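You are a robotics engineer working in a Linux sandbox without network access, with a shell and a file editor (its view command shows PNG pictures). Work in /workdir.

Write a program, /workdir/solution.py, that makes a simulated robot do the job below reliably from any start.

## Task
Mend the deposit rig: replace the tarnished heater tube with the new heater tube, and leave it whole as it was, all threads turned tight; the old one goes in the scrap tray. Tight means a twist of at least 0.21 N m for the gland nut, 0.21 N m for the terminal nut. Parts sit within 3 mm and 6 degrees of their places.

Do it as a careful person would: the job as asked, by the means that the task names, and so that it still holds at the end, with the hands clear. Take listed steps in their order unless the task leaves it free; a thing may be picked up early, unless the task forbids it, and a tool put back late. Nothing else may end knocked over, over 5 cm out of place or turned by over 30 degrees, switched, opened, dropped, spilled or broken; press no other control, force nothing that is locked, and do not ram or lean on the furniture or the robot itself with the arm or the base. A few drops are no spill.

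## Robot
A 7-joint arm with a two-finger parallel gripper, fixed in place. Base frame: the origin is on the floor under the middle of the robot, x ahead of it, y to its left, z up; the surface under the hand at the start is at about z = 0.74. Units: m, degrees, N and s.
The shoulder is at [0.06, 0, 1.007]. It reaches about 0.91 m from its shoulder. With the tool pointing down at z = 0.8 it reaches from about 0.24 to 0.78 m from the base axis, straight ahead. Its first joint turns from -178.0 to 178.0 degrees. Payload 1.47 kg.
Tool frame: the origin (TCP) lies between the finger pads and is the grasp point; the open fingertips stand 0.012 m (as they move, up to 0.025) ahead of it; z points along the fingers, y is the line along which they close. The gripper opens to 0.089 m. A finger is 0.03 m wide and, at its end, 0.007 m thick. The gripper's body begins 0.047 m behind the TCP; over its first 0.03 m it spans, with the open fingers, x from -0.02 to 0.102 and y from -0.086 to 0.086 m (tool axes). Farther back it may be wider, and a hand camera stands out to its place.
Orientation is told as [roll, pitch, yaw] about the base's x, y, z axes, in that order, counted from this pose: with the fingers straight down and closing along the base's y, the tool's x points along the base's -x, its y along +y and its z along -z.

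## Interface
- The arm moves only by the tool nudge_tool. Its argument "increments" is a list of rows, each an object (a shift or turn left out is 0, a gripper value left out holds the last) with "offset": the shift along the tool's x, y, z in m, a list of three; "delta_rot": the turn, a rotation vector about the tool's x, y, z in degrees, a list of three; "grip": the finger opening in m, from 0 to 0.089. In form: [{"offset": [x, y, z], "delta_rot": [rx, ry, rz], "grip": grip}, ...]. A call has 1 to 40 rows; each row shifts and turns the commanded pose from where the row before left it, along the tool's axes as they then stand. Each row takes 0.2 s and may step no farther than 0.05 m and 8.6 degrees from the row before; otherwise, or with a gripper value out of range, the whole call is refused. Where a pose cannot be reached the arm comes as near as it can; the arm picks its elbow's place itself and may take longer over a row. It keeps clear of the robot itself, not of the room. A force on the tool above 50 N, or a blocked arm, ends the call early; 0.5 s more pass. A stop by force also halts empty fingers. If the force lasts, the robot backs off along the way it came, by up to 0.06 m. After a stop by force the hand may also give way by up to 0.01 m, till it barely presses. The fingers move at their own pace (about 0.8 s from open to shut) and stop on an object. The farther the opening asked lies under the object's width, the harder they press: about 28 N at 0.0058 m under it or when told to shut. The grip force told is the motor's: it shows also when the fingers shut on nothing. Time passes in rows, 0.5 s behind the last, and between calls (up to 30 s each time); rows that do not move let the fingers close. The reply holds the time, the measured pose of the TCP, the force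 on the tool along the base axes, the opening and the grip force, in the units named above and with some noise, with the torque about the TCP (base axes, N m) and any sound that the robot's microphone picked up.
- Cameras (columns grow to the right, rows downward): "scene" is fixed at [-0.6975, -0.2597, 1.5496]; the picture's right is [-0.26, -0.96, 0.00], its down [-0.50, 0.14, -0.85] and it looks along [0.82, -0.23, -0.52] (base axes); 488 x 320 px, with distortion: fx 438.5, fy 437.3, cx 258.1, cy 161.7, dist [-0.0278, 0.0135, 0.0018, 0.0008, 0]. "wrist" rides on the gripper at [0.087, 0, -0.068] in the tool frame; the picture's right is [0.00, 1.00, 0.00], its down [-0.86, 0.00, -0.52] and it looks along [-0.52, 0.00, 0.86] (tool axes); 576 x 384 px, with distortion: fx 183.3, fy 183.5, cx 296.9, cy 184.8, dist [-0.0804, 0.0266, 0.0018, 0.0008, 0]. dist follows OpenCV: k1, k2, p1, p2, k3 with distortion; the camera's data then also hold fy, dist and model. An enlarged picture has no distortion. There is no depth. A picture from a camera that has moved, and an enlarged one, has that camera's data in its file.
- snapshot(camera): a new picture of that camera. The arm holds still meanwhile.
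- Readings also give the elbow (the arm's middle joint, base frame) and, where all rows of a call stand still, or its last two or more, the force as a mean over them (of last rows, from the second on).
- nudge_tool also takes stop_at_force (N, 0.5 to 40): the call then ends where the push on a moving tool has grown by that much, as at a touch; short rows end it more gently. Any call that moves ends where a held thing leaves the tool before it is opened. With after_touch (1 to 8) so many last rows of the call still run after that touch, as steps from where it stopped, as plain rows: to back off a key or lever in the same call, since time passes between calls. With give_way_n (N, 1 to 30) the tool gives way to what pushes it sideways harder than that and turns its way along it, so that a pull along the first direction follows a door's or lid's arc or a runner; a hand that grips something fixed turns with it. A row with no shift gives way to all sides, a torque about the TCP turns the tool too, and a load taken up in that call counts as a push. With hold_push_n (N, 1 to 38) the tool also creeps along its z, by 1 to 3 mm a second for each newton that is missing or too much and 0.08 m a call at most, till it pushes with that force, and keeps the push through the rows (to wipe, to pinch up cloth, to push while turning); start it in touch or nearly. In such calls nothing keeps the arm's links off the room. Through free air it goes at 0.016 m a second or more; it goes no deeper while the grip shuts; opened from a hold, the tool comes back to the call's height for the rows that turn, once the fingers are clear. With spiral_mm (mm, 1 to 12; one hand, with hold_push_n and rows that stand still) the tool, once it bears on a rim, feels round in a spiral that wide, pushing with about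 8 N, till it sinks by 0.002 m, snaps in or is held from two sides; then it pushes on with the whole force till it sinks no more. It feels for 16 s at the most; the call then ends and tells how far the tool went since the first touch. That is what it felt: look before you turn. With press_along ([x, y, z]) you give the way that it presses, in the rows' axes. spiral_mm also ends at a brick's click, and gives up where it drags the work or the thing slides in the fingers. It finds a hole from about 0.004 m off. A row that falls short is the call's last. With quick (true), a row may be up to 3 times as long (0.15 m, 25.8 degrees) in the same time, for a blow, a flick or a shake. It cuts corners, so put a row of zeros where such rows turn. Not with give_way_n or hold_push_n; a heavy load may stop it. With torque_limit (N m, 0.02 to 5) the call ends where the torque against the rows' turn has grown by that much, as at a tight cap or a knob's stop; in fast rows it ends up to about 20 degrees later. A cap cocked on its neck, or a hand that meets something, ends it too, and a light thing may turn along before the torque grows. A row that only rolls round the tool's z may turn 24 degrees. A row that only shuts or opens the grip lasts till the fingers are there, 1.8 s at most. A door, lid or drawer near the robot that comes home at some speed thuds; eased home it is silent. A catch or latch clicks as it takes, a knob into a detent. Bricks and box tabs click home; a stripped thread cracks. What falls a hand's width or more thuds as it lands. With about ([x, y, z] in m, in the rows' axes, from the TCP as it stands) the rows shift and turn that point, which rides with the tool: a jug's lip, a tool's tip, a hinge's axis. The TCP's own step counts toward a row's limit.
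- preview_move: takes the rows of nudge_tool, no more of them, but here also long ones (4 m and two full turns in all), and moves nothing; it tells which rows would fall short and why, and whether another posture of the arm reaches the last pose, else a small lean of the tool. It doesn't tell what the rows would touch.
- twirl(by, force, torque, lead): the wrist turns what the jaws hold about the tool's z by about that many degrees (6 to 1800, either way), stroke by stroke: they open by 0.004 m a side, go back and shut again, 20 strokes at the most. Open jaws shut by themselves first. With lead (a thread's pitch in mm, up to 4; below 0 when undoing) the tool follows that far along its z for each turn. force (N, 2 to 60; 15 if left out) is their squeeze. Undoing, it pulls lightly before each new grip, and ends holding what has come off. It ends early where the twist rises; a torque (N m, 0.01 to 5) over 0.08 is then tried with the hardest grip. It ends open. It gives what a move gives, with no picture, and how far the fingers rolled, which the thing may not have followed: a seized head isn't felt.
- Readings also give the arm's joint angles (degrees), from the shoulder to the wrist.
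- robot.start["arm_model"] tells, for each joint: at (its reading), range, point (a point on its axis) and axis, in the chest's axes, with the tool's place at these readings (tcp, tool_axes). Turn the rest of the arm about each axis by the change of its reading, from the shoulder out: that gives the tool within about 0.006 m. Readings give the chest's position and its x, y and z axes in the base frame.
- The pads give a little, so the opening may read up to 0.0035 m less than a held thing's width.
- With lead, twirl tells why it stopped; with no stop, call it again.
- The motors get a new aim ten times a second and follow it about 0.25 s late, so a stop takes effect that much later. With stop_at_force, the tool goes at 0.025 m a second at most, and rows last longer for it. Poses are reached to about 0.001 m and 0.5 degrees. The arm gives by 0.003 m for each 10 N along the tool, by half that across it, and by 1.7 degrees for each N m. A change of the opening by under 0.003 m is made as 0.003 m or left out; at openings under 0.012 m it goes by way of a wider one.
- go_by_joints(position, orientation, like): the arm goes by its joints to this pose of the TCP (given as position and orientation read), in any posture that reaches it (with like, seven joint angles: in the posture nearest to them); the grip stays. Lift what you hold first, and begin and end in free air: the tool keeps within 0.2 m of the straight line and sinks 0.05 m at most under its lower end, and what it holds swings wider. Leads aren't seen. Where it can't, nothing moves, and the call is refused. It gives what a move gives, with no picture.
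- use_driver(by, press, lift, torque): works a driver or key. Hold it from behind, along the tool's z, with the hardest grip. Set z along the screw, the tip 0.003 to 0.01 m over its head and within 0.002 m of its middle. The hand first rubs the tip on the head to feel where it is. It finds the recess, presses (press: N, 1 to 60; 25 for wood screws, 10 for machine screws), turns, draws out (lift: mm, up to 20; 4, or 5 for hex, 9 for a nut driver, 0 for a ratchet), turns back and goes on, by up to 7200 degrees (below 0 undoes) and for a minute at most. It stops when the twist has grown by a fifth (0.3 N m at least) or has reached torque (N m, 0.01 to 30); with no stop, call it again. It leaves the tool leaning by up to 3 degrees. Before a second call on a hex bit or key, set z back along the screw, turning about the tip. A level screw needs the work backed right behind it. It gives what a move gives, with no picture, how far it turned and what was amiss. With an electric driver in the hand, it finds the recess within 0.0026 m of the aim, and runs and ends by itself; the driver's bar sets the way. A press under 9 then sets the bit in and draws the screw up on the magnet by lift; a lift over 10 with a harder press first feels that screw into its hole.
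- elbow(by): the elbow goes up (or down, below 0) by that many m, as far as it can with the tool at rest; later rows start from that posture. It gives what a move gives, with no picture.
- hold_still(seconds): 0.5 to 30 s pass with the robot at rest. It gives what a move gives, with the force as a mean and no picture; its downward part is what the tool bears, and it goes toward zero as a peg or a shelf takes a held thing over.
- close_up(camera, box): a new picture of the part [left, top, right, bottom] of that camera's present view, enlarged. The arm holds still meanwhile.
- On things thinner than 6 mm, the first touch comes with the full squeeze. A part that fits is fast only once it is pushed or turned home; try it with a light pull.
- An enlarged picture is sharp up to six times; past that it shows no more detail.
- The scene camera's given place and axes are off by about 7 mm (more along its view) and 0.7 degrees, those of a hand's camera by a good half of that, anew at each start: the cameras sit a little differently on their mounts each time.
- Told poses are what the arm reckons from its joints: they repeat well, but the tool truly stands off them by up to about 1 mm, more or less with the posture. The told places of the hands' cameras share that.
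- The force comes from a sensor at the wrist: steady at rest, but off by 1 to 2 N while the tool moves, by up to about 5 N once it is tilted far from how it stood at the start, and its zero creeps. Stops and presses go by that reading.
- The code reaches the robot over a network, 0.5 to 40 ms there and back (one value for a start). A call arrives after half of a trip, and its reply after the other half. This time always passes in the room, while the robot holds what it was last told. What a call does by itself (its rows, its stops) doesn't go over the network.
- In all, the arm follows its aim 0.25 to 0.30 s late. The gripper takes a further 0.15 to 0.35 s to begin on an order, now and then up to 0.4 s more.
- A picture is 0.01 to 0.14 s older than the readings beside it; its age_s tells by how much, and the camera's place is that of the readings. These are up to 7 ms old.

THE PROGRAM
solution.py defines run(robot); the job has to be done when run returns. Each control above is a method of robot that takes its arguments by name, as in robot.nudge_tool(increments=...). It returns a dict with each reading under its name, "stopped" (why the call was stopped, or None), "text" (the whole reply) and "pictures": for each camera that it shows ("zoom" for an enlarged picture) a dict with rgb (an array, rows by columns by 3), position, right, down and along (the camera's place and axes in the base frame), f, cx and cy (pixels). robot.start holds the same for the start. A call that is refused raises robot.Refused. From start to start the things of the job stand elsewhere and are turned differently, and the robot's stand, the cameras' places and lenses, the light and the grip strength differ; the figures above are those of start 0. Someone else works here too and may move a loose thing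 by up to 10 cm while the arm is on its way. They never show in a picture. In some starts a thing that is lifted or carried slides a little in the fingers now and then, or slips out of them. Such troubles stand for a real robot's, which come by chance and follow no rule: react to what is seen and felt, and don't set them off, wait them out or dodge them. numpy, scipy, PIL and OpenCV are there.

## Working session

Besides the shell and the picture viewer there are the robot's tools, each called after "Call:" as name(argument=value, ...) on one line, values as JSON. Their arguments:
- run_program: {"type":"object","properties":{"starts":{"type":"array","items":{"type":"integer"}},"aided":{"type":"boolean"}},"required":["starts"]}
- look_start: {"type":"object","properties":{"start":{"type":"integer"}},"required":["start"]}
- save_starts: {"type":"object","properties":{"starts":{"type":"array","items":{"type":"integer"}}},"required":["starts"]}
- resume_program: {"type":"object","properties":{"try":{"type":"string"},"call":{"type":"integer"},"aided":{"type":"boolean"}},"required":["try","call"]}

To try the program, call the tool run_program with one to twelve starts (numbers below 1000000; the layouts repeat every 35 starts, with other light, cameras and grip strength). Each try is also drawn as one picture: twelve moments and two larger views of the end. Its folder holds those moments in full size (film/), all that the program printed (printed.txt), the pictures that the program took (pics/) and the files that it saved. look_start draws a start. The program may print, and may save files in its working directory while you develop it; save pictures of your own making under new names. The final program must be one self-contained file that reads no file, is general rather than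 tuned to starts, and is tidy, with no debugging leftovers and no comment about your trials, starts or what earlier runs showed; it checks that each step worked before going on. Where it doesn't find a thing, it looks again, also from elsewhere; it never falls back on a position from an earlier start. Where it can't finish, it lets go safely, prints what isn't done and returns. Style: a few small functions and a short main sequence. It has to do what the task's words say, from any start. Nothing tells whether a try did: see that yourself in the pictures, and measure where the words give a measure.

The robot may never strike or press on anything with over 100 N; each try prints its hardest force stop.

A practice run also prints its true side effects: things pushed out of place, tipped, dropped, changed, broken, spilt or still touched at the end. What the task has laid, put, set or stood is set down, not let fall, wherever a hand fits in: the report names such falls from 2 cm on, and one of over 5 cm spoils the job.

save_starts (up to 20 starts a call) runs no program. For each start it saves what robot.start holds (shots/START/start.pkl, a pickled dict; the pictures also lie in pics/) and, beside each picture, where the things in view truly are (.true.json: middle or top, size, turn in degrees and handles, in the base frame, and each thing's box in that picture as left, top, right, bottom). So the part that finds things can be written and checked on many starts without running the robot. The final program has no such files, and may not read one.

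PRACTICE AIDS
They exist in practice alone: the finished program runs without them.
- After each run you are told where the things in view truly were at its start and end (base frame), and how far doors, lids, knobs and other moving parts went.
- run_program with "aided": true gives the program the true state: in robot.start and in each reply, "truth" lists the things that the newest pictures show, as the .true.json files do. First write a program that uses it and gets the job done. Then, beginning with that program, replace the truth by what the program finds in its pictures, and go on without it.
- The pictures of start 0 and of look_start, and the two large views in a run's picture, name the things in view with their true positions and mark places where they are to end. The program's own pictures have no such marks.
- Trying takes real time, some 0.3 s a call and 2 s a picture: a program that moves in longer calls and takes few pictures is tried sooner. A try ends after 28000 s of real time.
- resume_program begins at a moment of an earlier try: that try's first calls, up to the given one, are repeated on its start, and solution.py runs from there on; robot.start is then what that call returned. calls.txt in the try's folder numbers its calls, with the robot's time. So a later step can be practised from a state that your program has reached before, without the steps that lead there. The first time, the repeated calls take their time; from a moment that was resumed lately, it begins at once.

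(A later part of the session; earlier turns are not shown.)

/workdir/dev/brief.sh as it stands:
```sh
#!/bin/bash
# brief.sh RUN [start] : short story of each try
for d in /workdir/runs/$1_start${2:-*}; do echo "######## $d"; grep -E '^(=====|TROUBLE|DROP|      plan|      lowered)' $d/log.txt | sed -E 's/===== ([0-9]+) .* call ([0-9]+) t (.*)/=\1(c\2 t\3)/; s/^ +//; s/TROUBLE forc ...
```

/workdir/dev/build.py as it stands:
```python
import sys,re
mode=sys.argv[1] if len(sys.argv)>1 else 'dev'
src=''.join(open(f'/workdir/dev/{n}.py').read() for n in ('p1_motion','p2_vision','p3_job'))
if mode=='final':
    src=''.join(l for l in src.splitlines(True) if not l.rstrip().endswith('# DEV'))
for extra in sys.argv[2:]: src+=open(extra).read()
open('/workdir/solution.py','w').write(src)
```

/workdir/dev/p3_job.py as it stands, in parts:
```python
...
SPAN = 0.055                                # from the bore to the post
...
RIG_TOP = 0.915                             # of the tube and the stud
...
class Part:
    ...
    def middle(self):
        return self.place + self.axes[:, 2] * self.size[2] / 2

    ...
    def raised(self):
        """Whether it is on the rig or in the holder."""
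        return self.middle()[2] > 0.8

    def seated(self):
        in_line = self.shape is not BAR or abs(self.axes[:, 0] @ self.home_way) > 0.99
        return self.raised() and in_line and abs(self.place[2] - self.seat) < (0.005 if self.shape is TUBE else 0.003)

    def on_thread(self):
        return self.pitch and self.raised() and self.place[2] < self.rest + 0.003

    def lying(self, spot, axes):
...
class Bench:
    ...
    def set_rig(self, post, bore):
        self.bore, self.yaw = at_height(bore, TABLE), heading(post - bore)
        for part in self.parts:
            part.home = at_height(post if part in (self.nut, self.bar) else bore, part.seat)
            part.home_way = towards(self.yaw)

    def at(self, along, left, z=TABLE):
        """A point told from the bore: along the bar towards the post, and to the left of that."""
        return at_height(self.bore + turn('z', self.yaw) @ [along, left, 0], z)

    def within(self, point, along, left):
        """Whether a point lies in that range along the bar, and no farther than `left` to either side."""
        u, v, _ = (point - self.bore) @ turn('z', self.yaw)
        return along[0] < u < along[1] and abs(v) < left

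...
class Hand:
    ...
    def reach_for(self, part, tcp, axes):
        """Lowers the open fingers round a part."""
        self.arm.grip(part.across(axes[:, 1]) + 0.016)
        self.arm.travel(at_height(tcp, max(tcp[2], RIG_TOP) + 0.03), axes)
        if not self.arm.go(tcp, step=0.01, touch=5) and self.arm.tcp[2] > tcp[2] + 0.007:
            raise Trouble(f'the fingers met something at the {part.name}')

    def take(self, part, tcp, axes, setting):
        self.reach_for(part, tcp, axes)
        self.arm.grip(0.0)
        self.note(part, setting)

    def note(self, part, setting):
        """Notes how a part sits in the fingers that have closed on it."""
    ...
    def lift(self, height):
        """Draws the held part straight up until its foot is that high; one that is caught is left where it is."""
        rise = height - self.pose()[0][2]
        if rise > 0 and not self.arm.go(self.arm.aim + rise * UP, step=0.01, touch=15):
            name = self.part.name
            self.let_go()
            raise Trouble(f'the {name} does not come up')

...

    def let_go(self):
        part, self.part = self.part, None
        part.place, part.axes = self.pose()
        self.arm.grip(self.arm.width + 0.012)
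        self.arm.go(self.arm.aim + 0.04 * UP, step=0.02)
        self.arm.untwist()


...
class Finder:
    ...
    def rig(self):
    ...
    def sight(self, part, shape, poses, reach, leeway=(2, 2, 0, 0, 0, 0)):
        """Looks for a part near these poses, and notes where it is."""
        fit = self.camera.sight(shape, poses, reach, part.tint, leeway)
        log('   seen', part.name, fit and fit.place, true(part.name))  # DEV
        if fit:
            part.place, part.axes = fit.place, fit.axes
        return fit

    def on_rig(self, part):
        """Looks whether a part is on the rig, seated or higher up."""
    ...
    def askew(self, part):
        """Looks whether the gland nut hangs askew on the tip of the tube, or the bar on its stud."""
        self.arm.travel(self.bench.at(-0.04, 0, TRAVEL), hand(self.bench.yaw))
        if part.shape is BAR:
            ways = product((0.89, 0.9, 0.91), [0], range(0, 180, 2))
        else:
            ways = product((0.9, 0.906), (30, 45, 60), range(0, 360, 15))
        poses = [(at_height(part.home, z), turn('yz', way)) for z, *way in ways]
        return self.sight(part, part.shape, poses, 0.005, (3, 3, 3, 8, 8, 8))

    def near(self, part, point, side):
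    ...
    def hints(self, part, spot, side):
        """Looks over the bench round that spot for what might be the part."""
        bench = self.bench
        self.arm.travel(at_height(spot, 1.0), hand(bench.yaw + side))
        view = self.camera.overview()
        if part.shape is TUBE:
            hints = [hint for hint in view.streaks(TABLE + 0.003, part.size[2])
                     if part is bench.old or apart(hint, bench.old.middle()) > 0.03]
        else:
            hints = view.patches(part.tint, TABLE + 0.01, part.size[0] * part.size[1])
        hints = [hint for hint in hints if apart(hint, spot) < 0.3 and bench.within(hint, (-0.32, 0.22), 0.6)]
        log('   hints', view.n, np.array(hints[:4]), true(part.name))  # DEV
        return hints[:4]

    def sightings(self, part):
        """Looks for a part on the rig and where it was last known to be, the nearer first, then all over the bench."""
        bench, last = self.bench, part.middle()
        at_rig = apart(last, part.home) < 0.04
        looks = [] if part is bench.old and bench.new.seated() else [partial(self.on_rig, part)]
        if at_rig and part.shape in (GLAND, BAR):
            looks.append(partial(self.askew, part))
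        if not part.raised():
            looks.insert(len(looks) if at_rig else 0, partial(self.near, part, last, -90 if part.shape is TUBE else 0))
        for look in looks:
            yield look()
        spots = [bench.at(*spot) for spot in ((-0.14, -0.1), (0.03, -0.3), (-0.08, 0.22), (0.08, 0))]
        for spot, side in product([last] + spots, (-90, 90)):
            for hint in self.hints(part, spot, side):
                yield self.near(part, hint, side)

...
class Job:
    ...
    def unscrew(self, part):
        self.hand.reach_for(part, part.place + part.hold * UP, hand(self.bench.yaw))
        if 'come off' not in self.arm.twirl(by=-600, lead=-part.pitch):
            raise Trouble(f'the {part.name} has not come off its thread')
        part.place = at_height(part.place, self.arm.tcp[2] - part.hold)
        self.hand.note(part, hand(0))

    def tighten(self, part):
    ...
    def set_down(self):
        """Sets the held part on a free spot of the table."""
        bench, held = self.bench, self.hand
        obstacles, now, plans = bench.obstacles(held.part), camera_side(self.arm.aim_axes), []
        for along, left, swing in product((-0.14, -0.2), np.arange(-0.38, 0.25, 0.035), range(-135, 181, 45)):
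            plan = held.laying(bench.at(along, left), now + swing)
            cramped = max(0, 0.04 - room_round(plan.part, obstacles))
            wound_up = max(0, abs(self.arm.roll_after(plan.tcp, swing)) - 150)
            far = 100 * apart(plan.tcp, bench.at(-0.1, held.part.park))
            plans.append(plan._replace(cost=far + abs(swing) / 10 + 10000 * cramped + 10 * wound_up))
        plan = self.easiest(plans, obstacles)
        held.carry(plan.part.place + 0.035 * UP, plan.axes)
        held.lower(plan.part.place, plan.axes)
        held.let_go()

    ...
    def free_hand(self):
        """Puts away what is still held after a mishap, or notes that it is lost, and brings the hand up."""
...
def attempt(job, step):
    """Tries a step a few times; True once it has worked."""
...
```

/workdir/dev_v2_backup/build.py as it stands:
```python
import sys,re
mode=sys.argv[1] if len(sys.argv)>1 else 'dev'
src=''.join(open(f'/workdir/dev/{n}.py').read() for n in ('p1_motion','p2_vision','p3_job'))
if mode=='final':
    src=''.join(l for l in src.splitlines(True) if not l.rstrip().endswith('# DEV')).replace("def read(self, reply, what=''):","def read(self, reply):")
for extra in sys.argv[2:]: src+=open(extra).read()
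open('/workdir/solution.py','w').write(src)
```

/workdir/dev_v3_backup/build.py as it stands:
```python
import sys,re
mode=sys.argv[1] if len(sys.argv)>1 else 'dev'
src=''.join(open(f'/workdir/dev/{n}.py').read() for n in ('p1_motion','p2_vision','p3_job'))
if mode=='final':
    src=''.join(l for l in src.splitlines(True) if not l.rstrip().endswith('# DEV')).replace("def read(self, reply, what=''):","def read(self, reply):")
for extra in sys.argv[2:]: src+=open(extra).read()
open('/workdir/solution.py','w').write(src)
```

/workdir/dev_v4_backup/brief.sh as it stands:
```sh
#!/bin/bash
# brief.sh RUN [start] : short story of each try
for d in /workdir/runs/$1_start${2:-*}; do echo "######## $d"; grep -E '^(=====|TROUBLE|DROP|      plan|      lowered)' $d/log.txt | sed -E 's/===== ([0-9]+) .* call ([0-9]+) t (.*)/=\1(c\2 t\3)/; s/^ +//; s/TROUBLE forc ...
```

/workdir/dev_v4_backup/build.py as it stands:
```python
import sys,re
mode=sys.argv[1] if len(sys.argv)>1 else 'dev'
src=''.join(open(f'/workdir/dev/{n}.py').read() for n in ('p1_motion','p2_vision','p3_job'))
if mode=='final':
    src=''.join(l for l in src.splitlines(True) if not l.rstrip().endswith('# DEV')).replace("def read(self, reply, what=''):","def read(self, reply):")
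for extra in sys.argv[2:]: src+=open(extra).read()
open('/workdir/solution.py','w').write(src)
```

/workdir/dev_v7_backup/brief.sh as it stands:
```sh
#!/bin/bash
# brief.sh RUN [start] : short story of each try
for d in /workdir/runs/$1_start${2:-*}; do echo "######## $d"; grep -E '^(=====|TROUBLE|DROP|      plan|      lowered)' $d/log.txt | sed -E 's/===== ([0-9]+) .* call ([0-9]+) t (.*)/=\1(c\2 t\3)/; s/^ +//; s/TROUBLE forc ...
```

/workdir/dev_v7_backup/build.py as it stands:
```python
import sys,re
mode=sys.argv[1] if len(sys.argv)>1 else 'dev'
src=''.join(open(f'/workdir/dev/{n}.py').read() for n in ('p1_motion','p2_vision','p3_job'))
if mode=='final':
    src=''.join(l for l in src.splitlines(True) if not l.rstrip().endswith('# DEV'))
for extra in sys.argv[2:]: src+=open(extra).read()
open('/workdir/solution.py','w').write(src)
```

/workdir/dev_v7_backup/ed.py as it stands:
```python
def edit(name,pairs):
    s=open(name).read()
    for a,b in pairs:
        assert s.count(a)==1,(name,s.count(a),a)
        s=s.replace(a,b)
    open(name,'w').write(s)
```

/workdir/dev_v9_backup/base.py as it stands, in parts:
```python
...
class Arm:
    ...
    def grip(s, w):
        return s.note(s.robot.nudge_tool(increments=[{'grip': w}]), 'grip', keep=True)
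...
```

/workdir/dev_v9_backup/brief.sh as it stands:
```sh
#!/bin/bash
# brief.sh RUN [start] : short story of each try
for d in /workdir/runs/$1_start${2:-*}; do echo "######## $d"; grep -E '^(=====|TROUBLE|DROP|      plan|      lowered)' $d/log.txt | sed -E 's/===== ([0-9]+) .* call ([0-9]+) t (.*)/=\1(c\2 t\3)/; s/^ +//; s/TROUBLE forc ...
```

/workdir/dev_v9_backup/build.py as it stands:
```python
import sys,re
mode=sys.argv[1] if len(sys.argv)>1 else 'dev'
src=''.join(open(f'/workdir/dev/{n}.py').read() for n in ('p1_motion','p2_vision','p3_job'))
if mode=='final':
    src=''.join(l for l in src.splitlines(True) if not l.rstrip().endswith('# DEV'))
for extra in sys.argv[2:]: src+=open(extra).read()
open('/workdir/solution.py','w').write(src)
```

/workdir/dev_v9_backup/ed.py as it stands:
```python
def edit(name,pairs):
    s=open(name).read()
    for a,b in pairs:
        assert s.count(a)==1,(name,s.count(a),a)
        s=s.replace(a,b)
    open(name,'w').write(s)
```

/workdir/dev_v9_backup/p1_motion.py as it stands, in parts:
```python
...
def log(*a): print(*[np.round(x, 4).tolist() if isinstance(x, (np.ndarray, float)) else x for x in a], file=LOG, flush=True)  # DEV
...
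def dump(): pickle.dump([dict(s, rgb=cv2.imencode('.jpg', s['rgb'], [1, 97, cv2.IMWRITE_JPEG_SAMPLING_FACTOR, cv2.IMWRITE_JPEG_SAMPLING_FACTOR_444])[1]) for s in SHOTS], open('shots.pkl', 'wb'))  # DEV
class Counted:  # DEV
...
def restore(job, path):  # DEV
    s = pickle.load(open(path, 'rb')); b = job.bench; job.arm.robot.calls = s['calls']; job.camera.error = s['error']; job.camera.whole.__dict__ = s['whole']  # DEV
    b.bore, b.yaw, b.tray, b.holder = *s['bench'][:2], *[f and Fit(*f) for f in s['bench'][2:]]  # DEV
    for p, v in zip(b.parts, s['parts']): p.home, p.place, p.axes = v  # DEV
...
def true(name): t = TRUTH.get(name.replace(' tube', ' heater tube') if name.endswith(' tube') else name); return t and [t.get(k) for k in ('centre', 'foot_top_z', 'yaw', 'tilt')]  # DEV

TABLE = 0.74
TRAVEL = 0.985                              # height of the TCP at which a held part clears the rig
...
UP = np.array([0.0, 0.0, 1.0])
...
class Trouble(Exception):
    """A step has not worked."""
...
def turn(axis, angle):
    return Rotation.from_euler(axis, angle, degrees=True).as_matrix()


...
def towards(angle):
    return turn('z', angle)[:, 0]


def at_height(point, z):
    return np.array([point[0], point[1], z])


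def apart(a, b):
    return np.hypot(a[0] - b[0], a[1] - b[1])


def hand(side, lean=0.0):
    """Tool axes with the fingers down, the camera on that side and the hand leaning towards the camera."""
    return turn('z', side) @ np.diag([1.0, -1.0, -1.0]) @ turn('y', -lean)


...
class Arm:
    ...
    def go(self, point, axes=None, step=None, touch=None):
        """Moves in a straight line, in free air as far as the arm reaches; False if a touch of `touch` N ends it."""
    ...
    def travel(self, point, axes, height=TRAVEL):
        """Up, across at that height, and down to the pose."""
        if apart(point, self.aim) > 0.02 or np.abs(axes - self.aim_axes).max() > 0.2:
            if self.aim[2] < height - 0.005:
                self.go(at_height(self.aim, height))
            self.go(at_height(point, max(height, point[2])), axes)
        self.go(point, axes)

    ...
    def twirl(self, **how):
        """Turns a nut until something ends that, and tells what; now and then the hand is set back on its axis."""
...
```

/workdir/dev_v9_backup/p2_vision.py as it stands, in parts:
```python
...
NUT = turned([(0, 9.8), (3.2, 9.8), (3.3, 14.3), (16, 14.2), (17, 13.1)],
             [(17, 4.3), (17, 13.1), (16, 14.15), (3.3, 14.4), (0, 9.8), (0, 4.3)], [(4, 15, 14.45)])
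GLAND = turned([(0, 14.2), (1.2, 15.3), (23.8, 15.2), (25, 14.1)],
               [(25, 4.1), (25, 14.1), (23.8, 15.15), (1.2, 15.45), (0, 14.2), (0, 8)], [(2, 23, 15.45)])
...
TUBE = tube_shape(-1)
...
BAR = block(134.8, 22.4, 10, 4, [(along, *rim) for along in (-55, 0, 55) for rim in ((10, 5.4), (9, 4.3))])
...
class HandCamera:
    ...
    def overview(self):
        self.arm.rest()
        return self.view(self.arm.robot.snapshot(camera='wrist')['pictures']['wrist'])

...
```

View /workdir/pics/s.png

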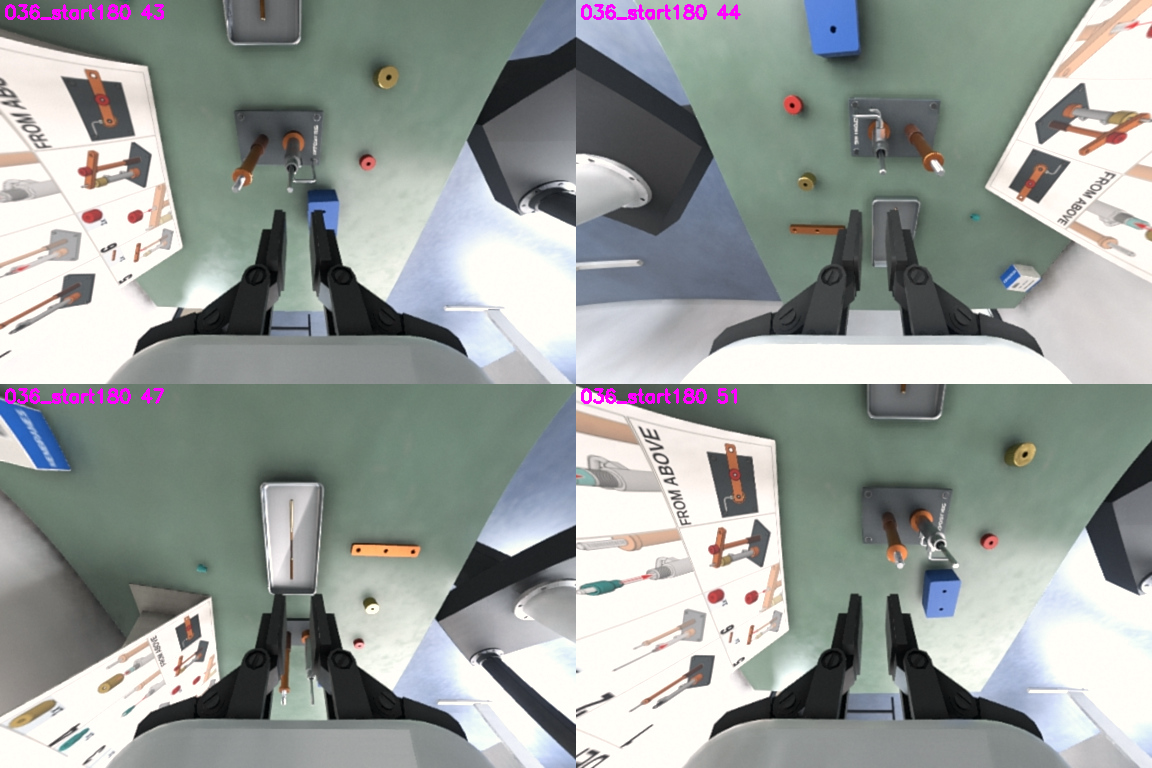

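```bash
cd /workdir/dev && python - <<'E'
from ed import edit
edit('p3_job.py',[
('''    def seated(self):
        in_line = self.shape is not BAR or abs(self.axes[:, 0] @ self.home_way) > 0.99
        return self.raised() and in_line and abs(self.place[2] - self.seat) < (0.005 if self.shape is TUBE else 0.003)

    def on_thread(self):
        return self.pitch and self.raised() and self.place[2] < self.rest + 0.003
''','''    def in_line(self):
        """Whether it is on the rig, right over its seat."""
        along = self.shape is not BAR or abs(self.axes[:, 0] @ self.home_way) > 0.99
        return self.raised() and along and apart(self.place, self.home) < 0.01

    def seated(self):
        return self.in_line() and abs(self.place[2] - self.seat) < (0.005 if self.shape is TUBE else 0.003)

    def on_thread(self):
        return self.pitch and self.in_line() and self.place[2] < self.rest + 0.003
'''),
('''        """Looks whether the gland nut hangs askew on the tip of the tube, or the bar on its stud."""
        self.arm.travel(self.bench.at(-0.04, 0, TRAVEL), hand(self.bench.yaw))
        if part.shape is BAR:
            ways = product((0.89, 0.9, 0.91), [0], range(0, 180, 2))
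        else:
            ways = product((0.9, 0.906), (30, 45, 60), range(0, 360, 15))
        poses = [(at_height(part.home, z), turn('yz', way)) for z, *way in ways]
        return self.sight(part, part.shape, poses, 0.005, (3, 3, 3, 8, 8, 8))
''','''        """Looks whether a part has stayed amiss on the rig: tilted on the tube, turned on the stud or on the bar."""
        self.arm.travel(self.bench.at(-0.04, 0, TRAVEL), hand(self.bench.yaw))
        ways = {GLAND: product([0], (0.9, 0.906), (30, 45, 60), range(0, 360, 15)),
                BAR: product([SPAN], (0.89, 0.9, 0.91), [0], range(0, 180, 2)),
                NUT: product((0.02, 0.028, 0.036, *np.arange(0.072, 0.125, 0.008)), [part.seat], [0], [0])}
        poses = [(self.bench.at(along, 0, z), turn('yz', angles)) for along, z, *angles in ways[part.shape]]
        return self.sight(part, part.shape, poses, 0.008, (3, 3, 3, 8, 8, 8))
'''),
("if at_rig and part.shape in (GLAND, BAR):","if at_rig and part.shape in (GLAND, BAR, NUT):"),
("bench.within(hint, (-0.32, 0.22), 0.6)","bench.within(hint, (-0.32, 0.26), 0.6)"),
])
E
cat > x_r1.py <<'E'


def run(robot):
    robot = Counted(robot); job = Job(robot); b = job.bench
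    restore(job, '/workdir/runs/036_start177/state1.pkl')
    b.set_rig(b.nut.home, b.gland.home)
    job.free_hand()
    job.find.on_rig(b.nut)
    part = b.nut
    job.hand.take(part, part.middle() + (part.hold - part.size[2] / 2) * UP, hand(b.yaw), hand(0))
    try:
        job.hand.lift(RIG_TOP + 0.015)
    except Trouble as t:
        log('TROUBLE', t)
    job.camera.overview()
    log(true('terminal nut'))
    dump()
E
python build.py dev x_r1.py
```

```text
(no output)
```

Call:
resume_program(try="036_start177", call=61, aided=true)

```text
start 177: the program ran to its end; ended at 318 s after 17 calls; force stops 0; side effects: ht nut is still touched; picture: runs/037_start177/film.png
truly, at the start (base frame, m): new heater tube middle [0.695, -0.266, 0.824], turned -68.0 degrees; bus bar middle [0.565, -0.33, 0.895], turned 0.0 degrees; gland nut middle [0.51, -0.33, 0.867], turned 0.0 degrees; terminal nut middle [0.565, -0.33, 0.908], turned 0.0 degrees; tray top [0.55, -0.58, 0.744], turned -90.0 degrees
truly, at the end (base frame, m): new heater tube middle [0.695, -0.266, 0.824], turned -68.0 degrees; bus bar middle [0.565, -0.33, 0.895], turned 0.0 degrees; gland nut middle [0.51, -0.33, 0.867], turned 0.0 degrees; terminal nut middle [0.565, -0.33, 0.938], turned 128.0 degrees; tarnished heater tube middle [0.51, -0.33, 0.834], turned 0.0 degrees; tray top [0.55, -0.58, 0.744], turned -90.0 degrees; heater tube holder middle [0.686, -0.244, 0.762], turned -68.0 degrees; scrap tray middle [0.55, -0.58, 0.751], turned -90.0 degrees; leaflet middle [0.918, -0.2, 0.873], turned -92.0 degrees
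```

```bash
cd /workdir && cut -c1-260 runs/037_start177/log.txt | tail -14
```

```text
   .  t 302.9 [0.5647, -0.329, 0.9583] [-0.2, -0.1, -51.3] F [0.0, 0.7, -0.7] T [-0.1, 0.01, 0.02] w 0.0161 0.0 q [-43, 27, 13, 83, -6, 71, -158]  
   .  t 303.6 [0.5649, -0.3286, 0.9847] [-0.2, 0.0, -51.3] F [0.0, 0.5, -0.8] T [-0.09, 0.0, 0.02] w 0.0161 0.0 q [-43, 26, 13, 79, -6, 75, -158]  
   .  t 307.6 [0.5655, -0.3311, 0.9847] [-0.1, 0.0, -179.9] F [-0.1, 0.7, -0.7] T [-0.1, -0.01, 0.03] w 0.0161 0.1 q [-28, 27, -6, 79, 3, 75, -35]  
   .  t 308.5 [0.5644, -0.33, 0.9596] [-0.1, 0.0, -179.8] F [-0.2, 0.7, -0.6] T [-0.1, -0.02, 0.02] w 0.0161 0.1 q [-28, 27, -6, 82, 3, 71, -35]  
   .  t 309.5 [0.5647, -0.33, 0.96] [-0.1, 0.1, -179.8] F [-0.3, 0.8, -0.5] T [-0.12, -0.03, 0.02] w 0.0161 0.0 q [-28, 27, -6, 82, 3, 71, -35]  
      sight 1 0.6133 0.8706 [0.5647, -0.3298, 0.9073] z [0.0, 0.0, 1.0] yaw -0.0304
   seen terminal nut [0.5647, -0.3298, 0.9073] [[0.565, -0.33, 0.916], [0.907, 0.924], 129.0, 0]
   .  t 311.1 [0.5647, -0.33, 0.96] [-0.1, 0.1, -179.8] F [-0.1, 0.8, -0.4] T [-0.12, 0.0, 0.02] w 0.0439 0.1 q [-28, 27, -6, 82, 3, 71, -35]  
   .  t 311.8 [0.5647, -0.3299, 0.9658] [-0.1, 0.1, -179.8] F [-0.1, 0.5, -0.8] T [-0.06, 0.0, 0.02] w 0.0439 0.1 q [-28, 26, -6, 82, 3, 72, -35]  
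   .  t 313.6 [0.5648, -0.33, 0.9348] [-0.1, 0.0, -179.8] F [-0.1, 0.8, -0.5] T [-0.11, -0.02, 0.02] w 0.0439 0.1 q [-28, 28, -6, 85, 3, 67, -35]  
   .  t 315.3 [0.5653, -0.3298, 0.9364] [-0.1, -0.1, -179.9] F [-0.4, 0.3, 2.0] T [0.08, -0.07, 0.0] w 0.0276 27.6 q [-28, 28, -6, 85, 3, 68, -35]  
   .  t 316.8 [0.5649, -0.3297, 0.9581] [0.2, -0.3, -179.9] F [-0.1, 0.9, -0.5] T [-0.13, -0.02, 0.02] w 0.0276 27.4 q [-28, 27, -6, 82, 3, 71, -35]  
   .  t 317.8 [0.5651, -0.3297, 0.9583] [0.2, -0.2, -179.9] F [-0.2, 0.6, -0.6] T [-0.09, -0.02, 0.02] w 0.0276 27.5 q [-28, 27, -6, 82, 3, 71, -35]  
[[0.565, -0.33, 0.938], [0.929, 0.947], 128.0, 0]
```

```bash
cd /workdir/dev && python - <<'E'
from ed import edit
edit('p3_job.py',[
('''        self.hand.reach_for(part, part.place + part.hold * UP, hand(self.bench.yaw))
        if 'come off' not in self.arm.twirl(by=-600, lead=-part.pitch):
            raise Trouble(f'the {part.name} has not come off its thread')
        part.place = at_height(part.place, self.arm.tcp[2] - part.hold)
        self.hand.note(part, hand(0))
''','''        """Turns a nut off its thread and holds it; at the thread's very end it may not turn, but can be lifted."""
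        self.hand.reach_for(part, part.place + part.hold * UP, hand(self.bench.yaw))
        stop = self.arm.twirl(by=-600, lead=-part.pitch)
        part.place = at_height(part.place, self.arm.tcp[2] - part.hold)
        if 'come off' not in stop:
            if part.place[2] < part.rest - 0.006:
                raise Trouble(f'the {part.name} has not come off its thread')
            self.arm.grip(0.0)
        self.hand.note(part, hand(0))
'''),
])
E
cat > x_r1.py <<'E'


def run(robot):
    robot = Counted(robot); job = Job(robot); b = job.bench
    restore(job, '/workdir/runs/036_start%d/state1.pkl' % START)
    b.set_rig(b.nut.home, b.gland.home)
    b.nut.place = at_height(b.nut.place, TABLE)
    job.free_hand()
    attempt(job, partial(job.take_off, b.nut))
    attempt(job, partial(job.put_back, b.nut))
    job.free_hand()
START = 177
E
python build.py dev x_r1.py; grep -n -m1 -B3 DROP ../runs/036_start179/log.txt | cut -c1-200; sed -n 55,66p ../runs/036_start179/calls.txt; grep -n "has not come off" -B2 ../runs/036_start18[01]/log.txt | cut -c1-330
```

```text
60-   .  t 299.9 [0.6651, 0.0707, 0.958] [0.0, -0.1, -1.2] F [0.1, -0.4, 0.6] T [0.07, 0.01, 0.01] w 0.0281 27.9 q [-15, 31, 30, 80, -16, 73, -163]  
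61-      plan 15 9 uv [-0.14, 0.04] side 134 lean 0 top 1 
62-   .  t 302.9 [0.6387, 0.0756, 0.9576] [-0.1, -0.1, -7.0] F [0.0, -0.2, 0.6] T [0.04, 0.01, 0.01] w 0.0 23.2 q [-17, 25, 30, 89, -13, 70, -157]  
63:DROP terminal nut foot off home [-0.026, 0.0047, 0.0304]
55 205.2 s nudge_tool
56 253.0 s twirl
57 253.9 s nudge_tool
58 298.7 s twirl
59 299.9 s nudge_tool
60 301.6 s nudge_tool
61 302.9 s nudge_tool
62 304.0 s hold_still
63 305.0 s hold_still
64 305.0 s snapshot
65 306.2 s nudge_tool
66 306.9 s nudge_tool
../runs/036_start180/log.txt-135-   .  t 583.9 [0.3821, 0.4795, 0.8967] [0.1, -0.1, -77.8] F [-0.4, -0.1, 0.1] T [0.05, -0.05, 0.0] w 0.0453 0.0 q [32, 27, 30, 96, -15, 60, -36]  
../runs/036_start180/log.txt-136-   .  t 654.6 [0.382, 0.4808, 0.8984] [-0.1, 0.2, -86.5] F [-0.3, 0.1, -0.1] T [0.03, -0.01, 0.01] w 0.0456 0.1 q [33, 27, 28, 96, -14, 60, -29] STOP it turns too hard, or the strokes slip, at about 0.52 N m fingers rolled: -339.0 | strokes: 9
../runs/036_start180/log.txt:137:TROUBLE the gland nut has not come off its thread
--
../runs/036_start180/log.txt-151-   .  t 729.2 [0.3823, 0.4802, 0.8957] [-0.2, 0.0, -77.4] F [-0.4, 0.0, 0.0] T [0.05, -0.04, 0.02] w 0.0453 0.1 q [32, 27, 29, 96, -14, 60, -37]  
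../runs/036_start180/log.txt-152-   .  t 798.9 [0.3822, 0.4802, 0.8975] [-0.1, -0.3, -86.5] F [-0.3, -0.5, 0.1] T [0.13, -0.02, 0.01] w 0.0456 0.1 q [34, 27, 27, 96, -14, 61, -29] STOP it turns too hard, or the strokes slip, at about 0.52 N m fingers rolled: -339.0 | strokes: 9
../runs/036_start180/log.txt:153:TROUBLE the gland nut has not come off its thread
--
../runs/036_start181/log.txt-121-   .  t 605.2 [0.4812, -0.3821, 0.8942] [-0.3, -0.1, 127.2] F [0.2, -0.1, -0.3] T [0.02, 0.01, 0.0] w 0.0451 0.0 q [-26, 24, -18, 99, 9, 58, 5]  
../runs/036_start181/log.txt-122-   .  t 652.0 [0.4812, -0.3814, 0.8947] [0.0, -0.2, 148.8] F [0.3, -0.2, -0.5] T [0.03, 0.03, -0.01] w 0.0456 0.2 q [-29, 23, -15, 99, 7, 59, -16] STOP it turns too hard, or the strokes slip, at about 0.51 N m fingers rolled: -189.0 | strokes: 6
../runs/036_start181/log.txt:123:TROUBLE the gland nut has not come off its thread
```

Call:
resume_program(try="036_start177", call=61, aided=true)

```text
start 177: the program ran to its end; ended at 605 s after 65 calls; force stops 0; side effects: none; picture: runs/038_start177/film.png
truly, at the start (base frame, m): new heater tube middle [0.695, -0.266, 0.824], turned -68.0 degrees; bus bar middle [0.565, -0.33, 0.895], turned 0.0 degrees; gland nut middle [0.51, -0.33, 0.867], turned 0.0 degrees; terminal nut middle [0.565, -0.33, 0.908], turned 0.0 degrees; tray top [0.55, -0.58, 0.744], turned -90.0 degrees
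truly, at the end (base frame, m): new heater tube middle [0.695, -0.266, 0.824], turned -68.0 degrees; bus bar middle [0.565, -0.33, 0.895], turned 0.0 degrees; gland nut middle [0.51, -0.33, 0.867], turned 0.0 degrees; terminal nut middle [0.565, -0.33, 0.908], turned -54.0 degrees; tarnished heater tube middle [0.51, -0.33, 0.834], turned 0.0 degrees; tray top [0.55, -0.58, 0.744], turned -90.0 degrees; heater tube holder middle [0.686, -0.244, 0.762], turned -68.0 degrees; scrap tray middle [0.55, -0.58, 0.751], turned -90.0 degrees; leaflet middle [0.918, -0.2, 0.873], turned -92.0 degrees
```

```bash
cd /workdir && grep -E "^(TROUBLE|   seen|      (plan|lowered|hold))|STOP" runs/038_start177/log.txt | cut -c1-300; cd dev; sed -i 's/^START = 177/START = 179/' x_r1.py; python build.py dev x_r1.py
```

```text
   seen terminal nut [0.5649, -0.3297, 0.9077] [[0.565, -0.33, 0.916], [0.907, 0.924], 129.0, 0]
   .  t 352.7 [0.5659, -0.3306, 0.9404] [0.2, -0.1, -50.2] F [0.2, 0.6, -0.9] T [-0.1, 0.03, 0.01] w 0.0273 27.8 q [-44, 28, 13, 85, -6, 68, -159] STOP it has come off its thread and is still held fingers rolled: -312.0 | strokes: 6
      plan 13 9 uv [-0.14, 0.039] side 85 lean 0 top 1 
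   .  t 364.0 [0.3707, -0.2924, 0.7681] [0.1, -0.1, -95.0] F [-0.2, 1.2, -0.2] T [-0.15, 0.01, 0.02] w 0.0273 28.3 q [-48, 14, 4, 138, -2, 28, -127] STOP stopped in row 14: the force on the tool changed by as much as was asked 
      lowered terminal nut [0.3709, -0.2911, 0.7401]
   seen terminal nut [0.3708, -0.292, 0.7397] [[0.371, -0.292, 0.748], [0.74, 0.757], -107.0, 0]
      plan 3 0 uv [-0.139, 0.038] side -60 lean 0 top 1 ready
      hold 3 terminal nut 0.8153 was [-0.1116, -0.0, 26.6227] is [-0.7284, -0.0415, 26.2034] z [0.0028, -0.0002, -1.0] [0.5648, -0.3303, 0.9338] [[0.565, -0.33, 0.942], [0.933, 0.951], -47.0, 0]
   .  t 405.9 [0.5659, -0.3305, 0.9394] [0.0, 0.0, -179.9] F [-0.2, 0.7, -0.8] T [-0.08, 0.05, 0.02] w 0.0281 28.0 q [-49, 29, 21, 84, -11, 69, -27] STOP stopped in row 5: the force on the tool changed by as much as was asked 
      lowered terminal nut [0.5652, -0.3305, 0.9132]
   .  t 424.4 [0.5652, -0.3299, 0.9329] [-0.5, 1.0, -179.3] F [0.6, 0.8, -0.7] T [-0.09, 0.08, -0.02] w 0.0281 28.3 q [-49, 28, 20, 86, -9, 66, -28] STOP stopped in row 2: the force on the tool changed by as much as was asked 
      lowered terminal nut [0.5649, -0.3296, 0.9067]
   seen terminal nut [0.5649, -0.3298, 0.9075] [[0.565, -0.33, 0.916], [0.907, 0.924], -48.0, 0]
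   .  t 593.9 [0.5656, -0.3294, 0.929] [0.2, -0.7, 34.8] F [0.8, 0.4, -0.8] T [-0.06, 0.12, 0.01] w 0.0421 0.1 q [-12, 30, -28, 86, 16, 68, 102] STOP the twist at the wrist rose to the torque asked for fingers rolled: 345.0 | strokes: 4
   seen terminal nut [0.565, -0.33, 0.8998] [[0.565, -0.33, 0.908], [0.9, 0.917], -54.0, 0]
```

Call:
resume_program(try="036_start179", call=62, aided=true)

```text
start 179: the program ran to its end; ended at 568 s after 69 calls; force stops 0; side effects: none; picture: runs/039_start179/film.png
truly, at the start (base frame, m): new heater tube middle [0.67, 0.276, 0.824], turned -67.0 degrees; bus bar middle [0.665, 0.07, 0.895], turned 0.0 degrees; gland nut middle [0.61, 0.07, 0.867], turned 0.0 degrees; terminal nut middle [0.665, 0.07, 0.908], turned 0.0 degrees; tray top [0.65, -0.18, 0.744], turned -90.0 degrees
truly, at the end (base frame, m): new heater tube middle [0.67, 0.276, 0.824], turned -67.0 degrees; bus bar middle [0.665, 0.07, 0.895], turned 0.0 degrees; gland nut middle [0.61, 0.07, 0.867], turned 0.0 degrees; terminal nut middle [0.665, 0.07, 0.908], turned 163.0 degrees; tarnished heater tube middle [0.61, 0.07, 0.834], turned 0.0 degrees; tray top [0.65, -0.18, 0.744], turned -90.0 degrees; leaflet middle [0.939, 0.056, 0.873], turned -78.0 degrees; heater tube holder middle [0.661, 0.298, 0.762], turned -67.0 degrees; scrap tray middle [0.65, -0.18, 0.751], turned -90.0 degrees
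```

```bash
cd /workdir && grep -E "^(TROUBLE|   seen|      (sight|plan|lowered|hold))|STOP" runs/039_start179/log.txt | cut -c1-260; dev/brief.sh 036 156 | cut -c1-2500; dev/brief.sh 036 175 | cut -c1-1200;  dev/brief.sh 036 158 | cut -c1-1200; dev/brief.sh 036 157 | cut -c1-1200
```

```text
      sight 1 0.3199 0.208 [0.6616, 0.0743, 0.8962] z [0.0, 0.0, 1.0] yaw -0.101
   seen terminal nut None [[0.639, 0.075, 0.908], [0.9, 0.917], 176.0, 0]
      sight 2 0.2637 0.6153 [0.6613, 0.073, 0.9123] z [0.0, 0.0, 1.0] yaw -0.101
   seen terminal nut None [[0.639, 0.075, 0.908], [0.9, 0.917], 176.0, 0]
      sight 3 0.6743 0.9332 [0.6403, 0.0759, 0.9005] z [0.0002, -0.0277, 0.9996] yaw 0.0391
   seen terminal nut [0.6403, 0.0759, 0.9005] [[0.639, 0.075, 0.908], [0.9, 0.917], 176.0, 0]
      plan 10 10 uv [-0.2, 0.04] side 0 lean 0 top 1 
   .  t 340.0 [0.4099, 0.1128, 0.7681] [0.0, 0.1, 179.8] F [0.5, 0.0, 0.8] T [0.02, 0.06, 0.02] w 0.0281 28.0 q [8, 5, 9, 150, -2, 24, 20] STOP stopped in row 14: the force on the tool changed by as much as was asked 
      lowered terminal nut [0.4098, 0.1128, 0.7397]
      sight 4 0.7737 0.974 [0.4091, 0.1133, 0.7397] z [0.005, 0.0068, 1.0] yaw -2.7513
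   seen terminal nut [0.4091, 0.1133, 0.7397] [[0.408, 0.113, 0.748], [0.74, 0.757], 176.0, 0]
      plan 0 0 uv [-0.201, 0.042] side 0 lean 0 top 1 ready
      hold 5 terminal nut 0.7804 was [0.2076, 0.0, 27.3015] is [-0.1304, 0.0174, 27.4334] z [0.0002, 0.0035, -1.0] [0.6636, 0.0721, 0.9336] [[0.664, 0.072, 0.942], [0.934, 0.951], 175.0, 0]
   .  t 378.2 [0.6642, 0.0714, 0.9412] [-0.1, -0.1, 179.9] F [0.4, -0.4, 0.4] T [0.07, 0.05, 0.01] w 0.0278 27.7 q [4, 28, 4, 83, -2, 69, 8] STOP stopped in row 5: the force on the tool changed by as much as was asked 
      lowered terminal nut [0.664, 0.0714, 0.9138]
   .  t 380.6 [0.6639, 0.0704, 0.9352] [0.0, 0.1, 179.8] F [1.3, -0.8, 1.4] T [0.04, 0.03, 0.01] w 0.0278 27.8 q [4, 28, 4, 84, -2, 68, 8] STOP stopped in row 3: it sank and bears again, or is held from two sides the tool went since the first touch: [-0.0002, 
   .  t 381.6 [0.6639, 0.0704, 0.9352] [0.0, 0.1, 179.8] F [1.0, -0.3, 1.4] T [0.03, 0.06, 0.02] w 0.0278 27.6 q [4, 28, 4, 84, -2, 68, 8] STOP stopped in row 2: the force on the tool changed by as much as was asked 
      lowered terminal nut [0.6638, 0.0704, 0.9078]
      sight 6 0.7652 0.9999 [0.6649, 0.0707, 0.9076] z [0.0, 0.0, 1.0] yaw -0.101
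   seen terminal nut [0.6649, 0.0707, 0.9076] [[0.665, 0.07, 0.916], [0.907, 0.924], 172.0, 0]
   .  t 562.4 [0.6654, 0.0706, 0.9258] [0.0, 0.0, 175.9] F [-0.2, 0.0, 0.7] T [0.02, -0.04, 0.01] w 0.0407 0.0 q [6, 29, 1, 84, -1, 66, 11] STOP the twist at the wrist rose to the torque asked for fingers rolled: 343.0 | strokes: 5
      sight 7 0.7422 0.9529 [0.6652, 0.0708, 0.9001] z [0.0, 0.0, 1.0] yaw -0.101
   seen terminal nut [0.6652, 0.0708, 0.9001] [[0.665, 0.07, 0.908], [0.9, 0.917], 163.0, 0]
######## /workdir/runs/036_start156
=2(c65 t310.8);DROP bus bar foot off home [0.0002, 0.0003, 0.0403];plan 4 4 uv [-0.14, -0.24] side -1 lean 0 top 1 ;low 0.741
=3(c95 t353.8);DROP gland nut foot off home [0.0002, 0.0002, 0.0384];plan 14 10 uv [-0.14, -0.065] side 84 lean 0 top 1 ;low 0.7402
=4(c132 t630.0);DROP insulator bush foot off home [0.0006, -0.0003, 0.01];plan 5 5 uv [-0.14, -0.135] side 0 lean 0 top 1 ;low 0.7407
=6(c193 t727.2);DROP new tube foot off home [0.0004, 0.0003, 0.0674];
=7(c235 t781.0);plan 0 0 uv [-0.14, -0.134] side 0 lean 0 top 1 ready;DROP insulator bush foot off home [0.0, 0.0, 0.076];
=8(c260 t818.7);plan 0 0 uv [-0.141, -0.065] side 0 lean 0 top 1 ready;DROP gland nut foot off home [0.0, 0.0, 0.078];low 0.8614
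=9(c317 t1264.3);plan 0 0 uv [-0.144, -0.238] side -2 lean 0 top 1 ready;DROP bus bar foot off home [-0.0174, -0.0207, 0.043];plan 182 178 uv [-0.04, -0.153] side 7 lean 0 top 0 ;plan 10 9 uv [-0.194, -0.258] side 7 lean 0 top 1 ;TROUBLE a move was stopped: stopped in row 5: the held thing left the tool;plan 178 178 uv [-0.047, -0.152] side 7 lean 0 top 0 ;plan 10 10 uv [-0.193, -0.223] side 7 lean 0 top 1 ;low 0.7496;plan 150 150 uv [-0.141, -0.198] side 7 lean 0 top 0 ;plan 10 10 uv [-0.199, -0.249] side 7 lean 0 top -1 ;low 0.7569;plan 150 150 uv [-0.202, -0.232] side 7 lean 0 top 0 ;plan 11 4 uv [-0.139, -0.248] side 7 lean 0 top -1 ;low 0.7579;plan 150 150 uv [-0.141, -0.232] side 7 lean 0 top 0 ;plan 11 9 uv [-0.145, -0.246] side -38 lean 0 top -1 ;low 0.759;plan 152 150 uv [-0.135, -0.234] side -38 lean 0 top 0 ;plan 7 6 uv [-0.146, -0.282] side -38 lean 0 top 1 ;low 0.7512;plan 152 150 uv [-0.14, -0.266] side -39 lean 0 top 0 ;plan 8 6 uv [-0.145, -0.212] side -39 lean 0 top 1 ;low 0.7524;TROUBLE the bus bar could not be taken upright;plan 152 150 uv [-0.136, -0.199] side -38 lean 0 top 0 ;plan 10 8 uv [-0.146, -0.317] side -38 lean 0 top 1 ;low 0.7507;plan 152 150 uv [-0.13, -0.31] side -39 lean 0 top 0 ;plan 11 9 uv [-0.146, -0.177] side -39 lean 0 top 1 ;TROUBLE a move was stopped: stopped in row 12: the held thing left the tool;plan 154 150 uv [-0.075, -0.086] side -72 lean 0 top 0 ;plan 9 5 uv [-0.149, -0.243] side -72 lean 0 top -1 ;low 0.7564;plan 154 150 uv [-0.132, -0.239] side -72 lean 0 top 0 ;plan 9 6 uv [-0.149, -0.278] side -72 lean 0 top 1 ;low 0.7509;plan 154 150 uv [-0.133, -0.274] side -71 lean 0 top 0 ;TROUBLE a move was stopped: stopped in row 3: the held thing left the tool;plan 154 150 uv [-0.127, -0.271] side -72 lean 0 top 0 ;plan 10 6 uv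 [-0.148, -0.207] side -72 lean 0 top 1 ;low 0.7514;plan 154 150 uv [-0.132, -0.203] side -72 lean 0 top 0 ;plan 12 8 uv [-0.148, -0.313] side -72 lean 0 top 1 ;TROUBLE a move was stopped: stopped in row 8: the held thing left the tool;plan 732 0 uv [-0.012, -0.26] side 74 lean 0 top 1 ready;low 0.9001;low 0.8901
=10(c749 t2416.4);plan 3 0 uv [-0.14, 0.041] side -60 lean 0 top 1 ready;DROP terminal nut foot off home [-0.0261, 0.0055, 0.033];plan 157 150 uv [0.15, 0.165] side -136 lean 0 top 0 ;plan 11 4 uv [-0.14, 0.04] side -136 lean 0 top 0 ;low 0.7583;plan 160 154 uv [-0.134, 0.045] side -137 lean 0 top 0 ;plan 11 5 uv [-0.134, 0.08] side -137 lean 0 top 0 ;low 0.7534;plan 152 150 uv [-0.139, 0.075] side 43 lean 0 top 0 ;plan 9 7 uv [-0.14, 0.11] side 43 lean 0 top 0 ;TROUBLE a move was stopped: stopped in row 10: the held thing left the tool;plan 26 24 uv [-0.089, 0.13] side -28 lean -17 top 0 ready;low 0.9138;low 0.9071
The rig is mended.
######## /workdir/runs/036_start175
=1(c44 t81.0);plan 16 9 uv [-0.14, 0.04] side 145 lean 0 top 1 ;DROP terminal nut foot off home [-0.026, 0.0053, 0.0304];
=2(c115 t363.4);DROP bus bar foot off home [0.0011, -0.0001, 0.021];plan 4 4 uv [-0.14, -0.24] side 0 lean 0 top 1 ;low 0.7411
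=3(c144 t406.5);DROP gland nut foot off home [-0.0, 0.0001, 0.0659];plan 16 8 uv [-0.14, -0.1] side 145 lean 0 top 1 ;low 0.7411
=4(c179 t659.7);DROP insulator bush foot off home [0.0007, -0.0001, 0.0555];plan 8 8 uv [-0.14, -0.17] side 0 lean 0 top 1 ;low 0.7401
=6(c240 t757.4);DROP new tube foot off home [0.0, 0.0, 0.1537];
=7(c279 t805.4);plan 2 0 uv [-0.141, -0.169] side -45 lean 0 top 1 ready;TROUBLE the insulator bush is not in the fingers;plan 5 0 uv [-0.099, -0.198] side -90 lean 0 top 1 ready;DROP insulator bush foot off home [-0.0125, -0.0248, 0.076];TROUBLE the insulator bush was not found;TROUBLE the insulator bush was not found;TROUBLE the insulator bush was not found;TROUBLE the insulator bush was not found;TROUBLE the insulator bush was not found;TROUBLE the insulator bush was not found;TROUBLE the insulator bush was not found;TROUBLE the insulator bush was not found;
Not done: put back the insulator bush; put back the gland nut; put back the bus bar; put back the terminal nut; check that the tarnished tube is still in the tray
######## /workdir/runs/036_start158
=1(c44 t83.1);plan 15 9 uv [-0.14, 0.041] side 121 lean 0 top 1 ;TROUBLE a move was stopped: stopped in row 12: the held thing left the tool
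=2(c86 t342.7);DROP bus bar foot off home [0.0004, 0.0001, 0.0201];plan 4 4 uv [-0.14, -0.24] side 0 lean 0 top 1 ;low 0.741
=3(c115 t385.2);DROP gland nut foot off home [0.0001, 0.0003, 0.0291];plan 14 8 uv [-0.14, -0.1] side 114 lean 0 top 1 ;TROUBLE a move was stopped: stopped in row 5: the held thing left the tool
=5(c191 t668.3);DROP tarnished tube foot off home [0.0013, 0.0005, 0.1364];low 0.7569
=7(c284 t813.1);plan 0 0 uv [-0.139, -0.101] side 0 lean 0 top 1 ready;DROP insulator bush foot off home [-0.0107, -0.0077, 0.076];TROUBLE the insulator bush was not found;TROUBLE the insulator bush was not found;TROUBLE the insulator bush was not found;TROUBLE the insulator bush was not found;TROUBLE the insulator bush was not found;TROUBLE the insulator bush was not found;TROUBLE the insulator bush was not found;TROUBLE the insulator bush was not found;TROUBLE the insulator bush was not found;
Not done: put back the insulator bush; put back the gland nut; put back the bus bar; put back the terminal nut; check that the tarnished tube is still in the tray
######## /workdir/runs/036_start157
=1(c44 t78.7);plan 14 9 uv [-0.14, 0.04] side 113 lean 0 top 1 ;DROP terminal nut foot off home [-0.0129, 0.0029, 0.0302];
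=2(c85 t330.4);DROP bus bar foot off home [0.0008, -0.0, 0.0302];plan 4 4 uv [-0.14, -0.24] side 1 lean 0 top 1 ;low 0.7405
=5(c150 t571.5);DROP tarnished tube foot off home [0.0005, -0.0012, 0.0496];low 0.7576
=6(c198 t649.6);DROP new tube foot off home [-0.0, -0.0, 0.1537];
=7(c237 t699.2);plan 0 0 uv [-0.138, -0.169] side 0 lean 0 top 1 ready;DROP insulator bush foot off home [0.0, 0.0, 0.076];plan 155 150 uv [-0.111, -0.044] side 90 lean 8 top -1 ;plan 18 16 uv [-0.21, -0.075] side 45 lean -62 top 0 ;low 0.7518;plan 23 10 uv [-0.192, -0.055] side 44 lean 17 top 0 ready;low 0.8593
=8(c310 t839.4);plan 0 0 uv [-0.14, -0.099] side 0 lean 0 top 1 ready;DROP gland nut foot off home [0.0, 0.0, 0.078];low 0.8613
=9(c372 t1040.9);plan 0 0 uv [-0.138, -0.24] side 1 lean 0 top 1 ready;DROP bus bar foot off home [0.0, 0.0, 0.029];
=10(c401 t1093.3);plan 150 150 uv [-0.104, 0.212] side 0 lean 8 top -1 ;plan 12 10 uv [-0.151, 0.051] side -45 lean -62 top 0 ;low 0.7588;plan 152 150 uv [-0.146, 0.042] side 47 lean 0 top 0 ;plan 7 4 uv [-0.14, 0.04] side 47 lean 0 top 0 ;low 0.7521;plan 156 154 uv [-0.144, 0.035] side 47 lean 0 top 0 ;plan 7 5 uv [-0.145, 0.07] side 47 lean 0 top 0 ;low 0.7523;plan 152 150 uv [-0.14, 0.075] side 47 lean 0 top 0 ;plan 10 7 uv [-0.14, 0.111] side 47 lean 0 top 0 ;low 0.7526;plan 60 38 uv [-0.137, 0.108] side 137 lean -17 top 0 ready;DROP terminal nut foot off home [-0.0231, 0.0123, 0.0441];TROUBLE the terminal nut was not found;TROUBLE the terminal nut was not found;TROUBLE the terminal nut was not found;TROUBLE the terminal nut was not found;TROUBLE the terminal nut was not found;TROUBLE the terminal nut was not found;TROUBLE the terminal nut was not found;TROUBLE the terminal nut was not found;TROUBLE the terminal nut was not found;
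Not done: put back the terminal nut; check that the tarnished tube is still in the tray
```

```bash
cd /workdir/dev && cat x_tip.py; python - <<'E'
from ed import edit
edit('p3_job.py',[
('''        self.arm.grip(self.arm.width + 0.012)
        self.arm.go(self.arm.aim + 0.04 * UP, step=0.02)
''','''        self.arm.grip(self.arm.width + 0.012)
        closing = self.arm.aim_axes[:, 1]
        self.arm.go(self.arm.aim + 0.04 * (UP - closing * closing[2]), step=0.02)
'''),
('''    def let_go(self):
''','''    def let_go(self):
        """Opens the fingers and draws them up along the part's sides."""
'''),
('''        """Sets the held part on a free spot of the table."""
''','''        """Sets the held part on a free spot of the table; if on its side, then not pointing at the rig."""
'''),
('''            plans.append(plan._replace(cost=far + abs(swing) / 10 + 10000 * cramped + 10 * wound_up))
''','''            pointing = 40 * abs(plan.part.axes[:, 2] @ towards(bench.yaw))
            plans.append(plan._replace(cost=far + pointing + abs(swing) / 10 + 10000 * cramped + 10 * wound_up))
'''),
])
E
```

```text
# ---- tip-over / which-end test (dev harness)
import random
def run(robot):
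    robot = Counted(robot); job = Job(robot); b = job.bench
    for done, (name, step) in enumerate(steps(job)[:4]):
        save(job, done, name); attempt(job, step)
    def once(part):
        job.find.part(part)
        job.take_from_table(part)
        if abs(part.axes[2, 2]) > 0.7: job.hand.setting = hand(0, -62)
        job.arm.go(at_height(job.arm.aim, 0.99))
        job.arm.go(job.arm.aim, turn('z', wrap(b.yaw + random.uniform(-120, 120) - camera_side(job.arm.aim_axes))) @ job.arm.aim_axes)
        part.park = random.uniform(-0.3, 0.1)
        job.set_down()
        known = part.axes[:, 2].copy(); 
        job.find.near(part, part.middle(), 0); first = part.axes[:, 2].copy()
        if abs(first[2]) < .7: job.find.which_end(part)
        log('END', part.name, 'first', known @ first, 'second', known @ part.axes[:, 2], 'side', round(wrap(heading(known) - b.yaw)))
    for k in range(8):
        save(job, 20 + k, 'tip'); attempt(job, partial(once, b.nut if k % 4 == 3 else b.gland))
```

```bash
cd /workdir && awk '/===== 9/,0' runs/036_start156/log.txt | grep -m1 -A3 -B1 DROP | cut -c1-120; awk '/===== 10/,0' runs/036_start156/log.txt | grep -m1 -A3 -B1 DROP | cut -c1-120; sed -n 322,334p runs/036_start156/calls.txt
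```

```text
   .  t 1303.7 [0.5475, -0.2501, 0.9611] [0.2, 1.0, -179.8] F [0.0, 0.0, 0.2] T [0.0, 0.0, 0.0] w 0.0 22.7 q [-14, 15, -
DROP bus bar foot off home [-0.0174, -0.0207, 0.043]
TROUBLE forced drop
   .  t 1304.8 [0.5475, -0.2501, 0.961] [0.2, 1.0, -179.8] F [-0.1, -0.1, 0.3] T [0.01, 0.0, -0.01] w 0.0 22.4 q [-14, 1
   .  t 1305.8 [0.5475, -0.2501, 0.961] [0.2, 1.0, -179.8] F [-0.1, -0.4, 0.6] T [0.05, -0.02, -0.01] w 0.0 22.3 q [-14,
   .  t 2449.2 [0.5399, -0.2243, 0.9593] [0.0, 0.2, 172.1] F [0.4, -0.1, 0.0] T [0.01, 0.08, 0.0] w 0.0 20.3 q [5, 14, -
DROP terminal nut foot off home [-0.0261, 0.0055, 0.033]
TROUBLE forced drop
   .  t 2450.3 [0.5399, -0.2243, 0.9593] [0.0, 0.2, 172.1] F [0.4, 0.1, 0.1] T [-0.01, 0.08, -0.01] w 0.0 20.1 q [5, 14,
   .  t 2451.4 [0.5399, -0.2243, 0.9593] [0.0, 0.2, 172.1] F [0.2, 0.3, 0.0] T [-0.04, 0.04, 0.0] w 0.0 20.2 q [5, 14, -
322 1269.3 s close_up
323 1282.5 s nudge_tool
324 1283.4 s nudge_tool
325 1291.2 s nudge_tool
326 1292.5 s nudge_tool
327 1293.9 s nudge_tool
328 1297.1 s nudge_tool
329 1302.4 s nudge_tool
330 1303.7 s nudge_tool
331 1304.8 s hold_still
332 1305.8 s hold_still
333 1305.8 s snapshot
334 1307.2 s nudge_tool
```

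```bash
cd /workdir/dev && cat > x_r1.py <<'E'


def run(robot):
    robot = Counted(robot); job = Job(robot); b = job.bench
    restore(job, '/workdir/runs/036_start156/state9.pkl')
    b.set_rig(b.nut.home, b.gland.home)
    b.bar.place = at_height(job.arm.tcp, TABLE)
    job.free_hand()
    attempt(job, partial(job.put_back, b.bar))
    job.free_hand()
E
python build.py dev x_r1.py
```

```text
(no output)
```

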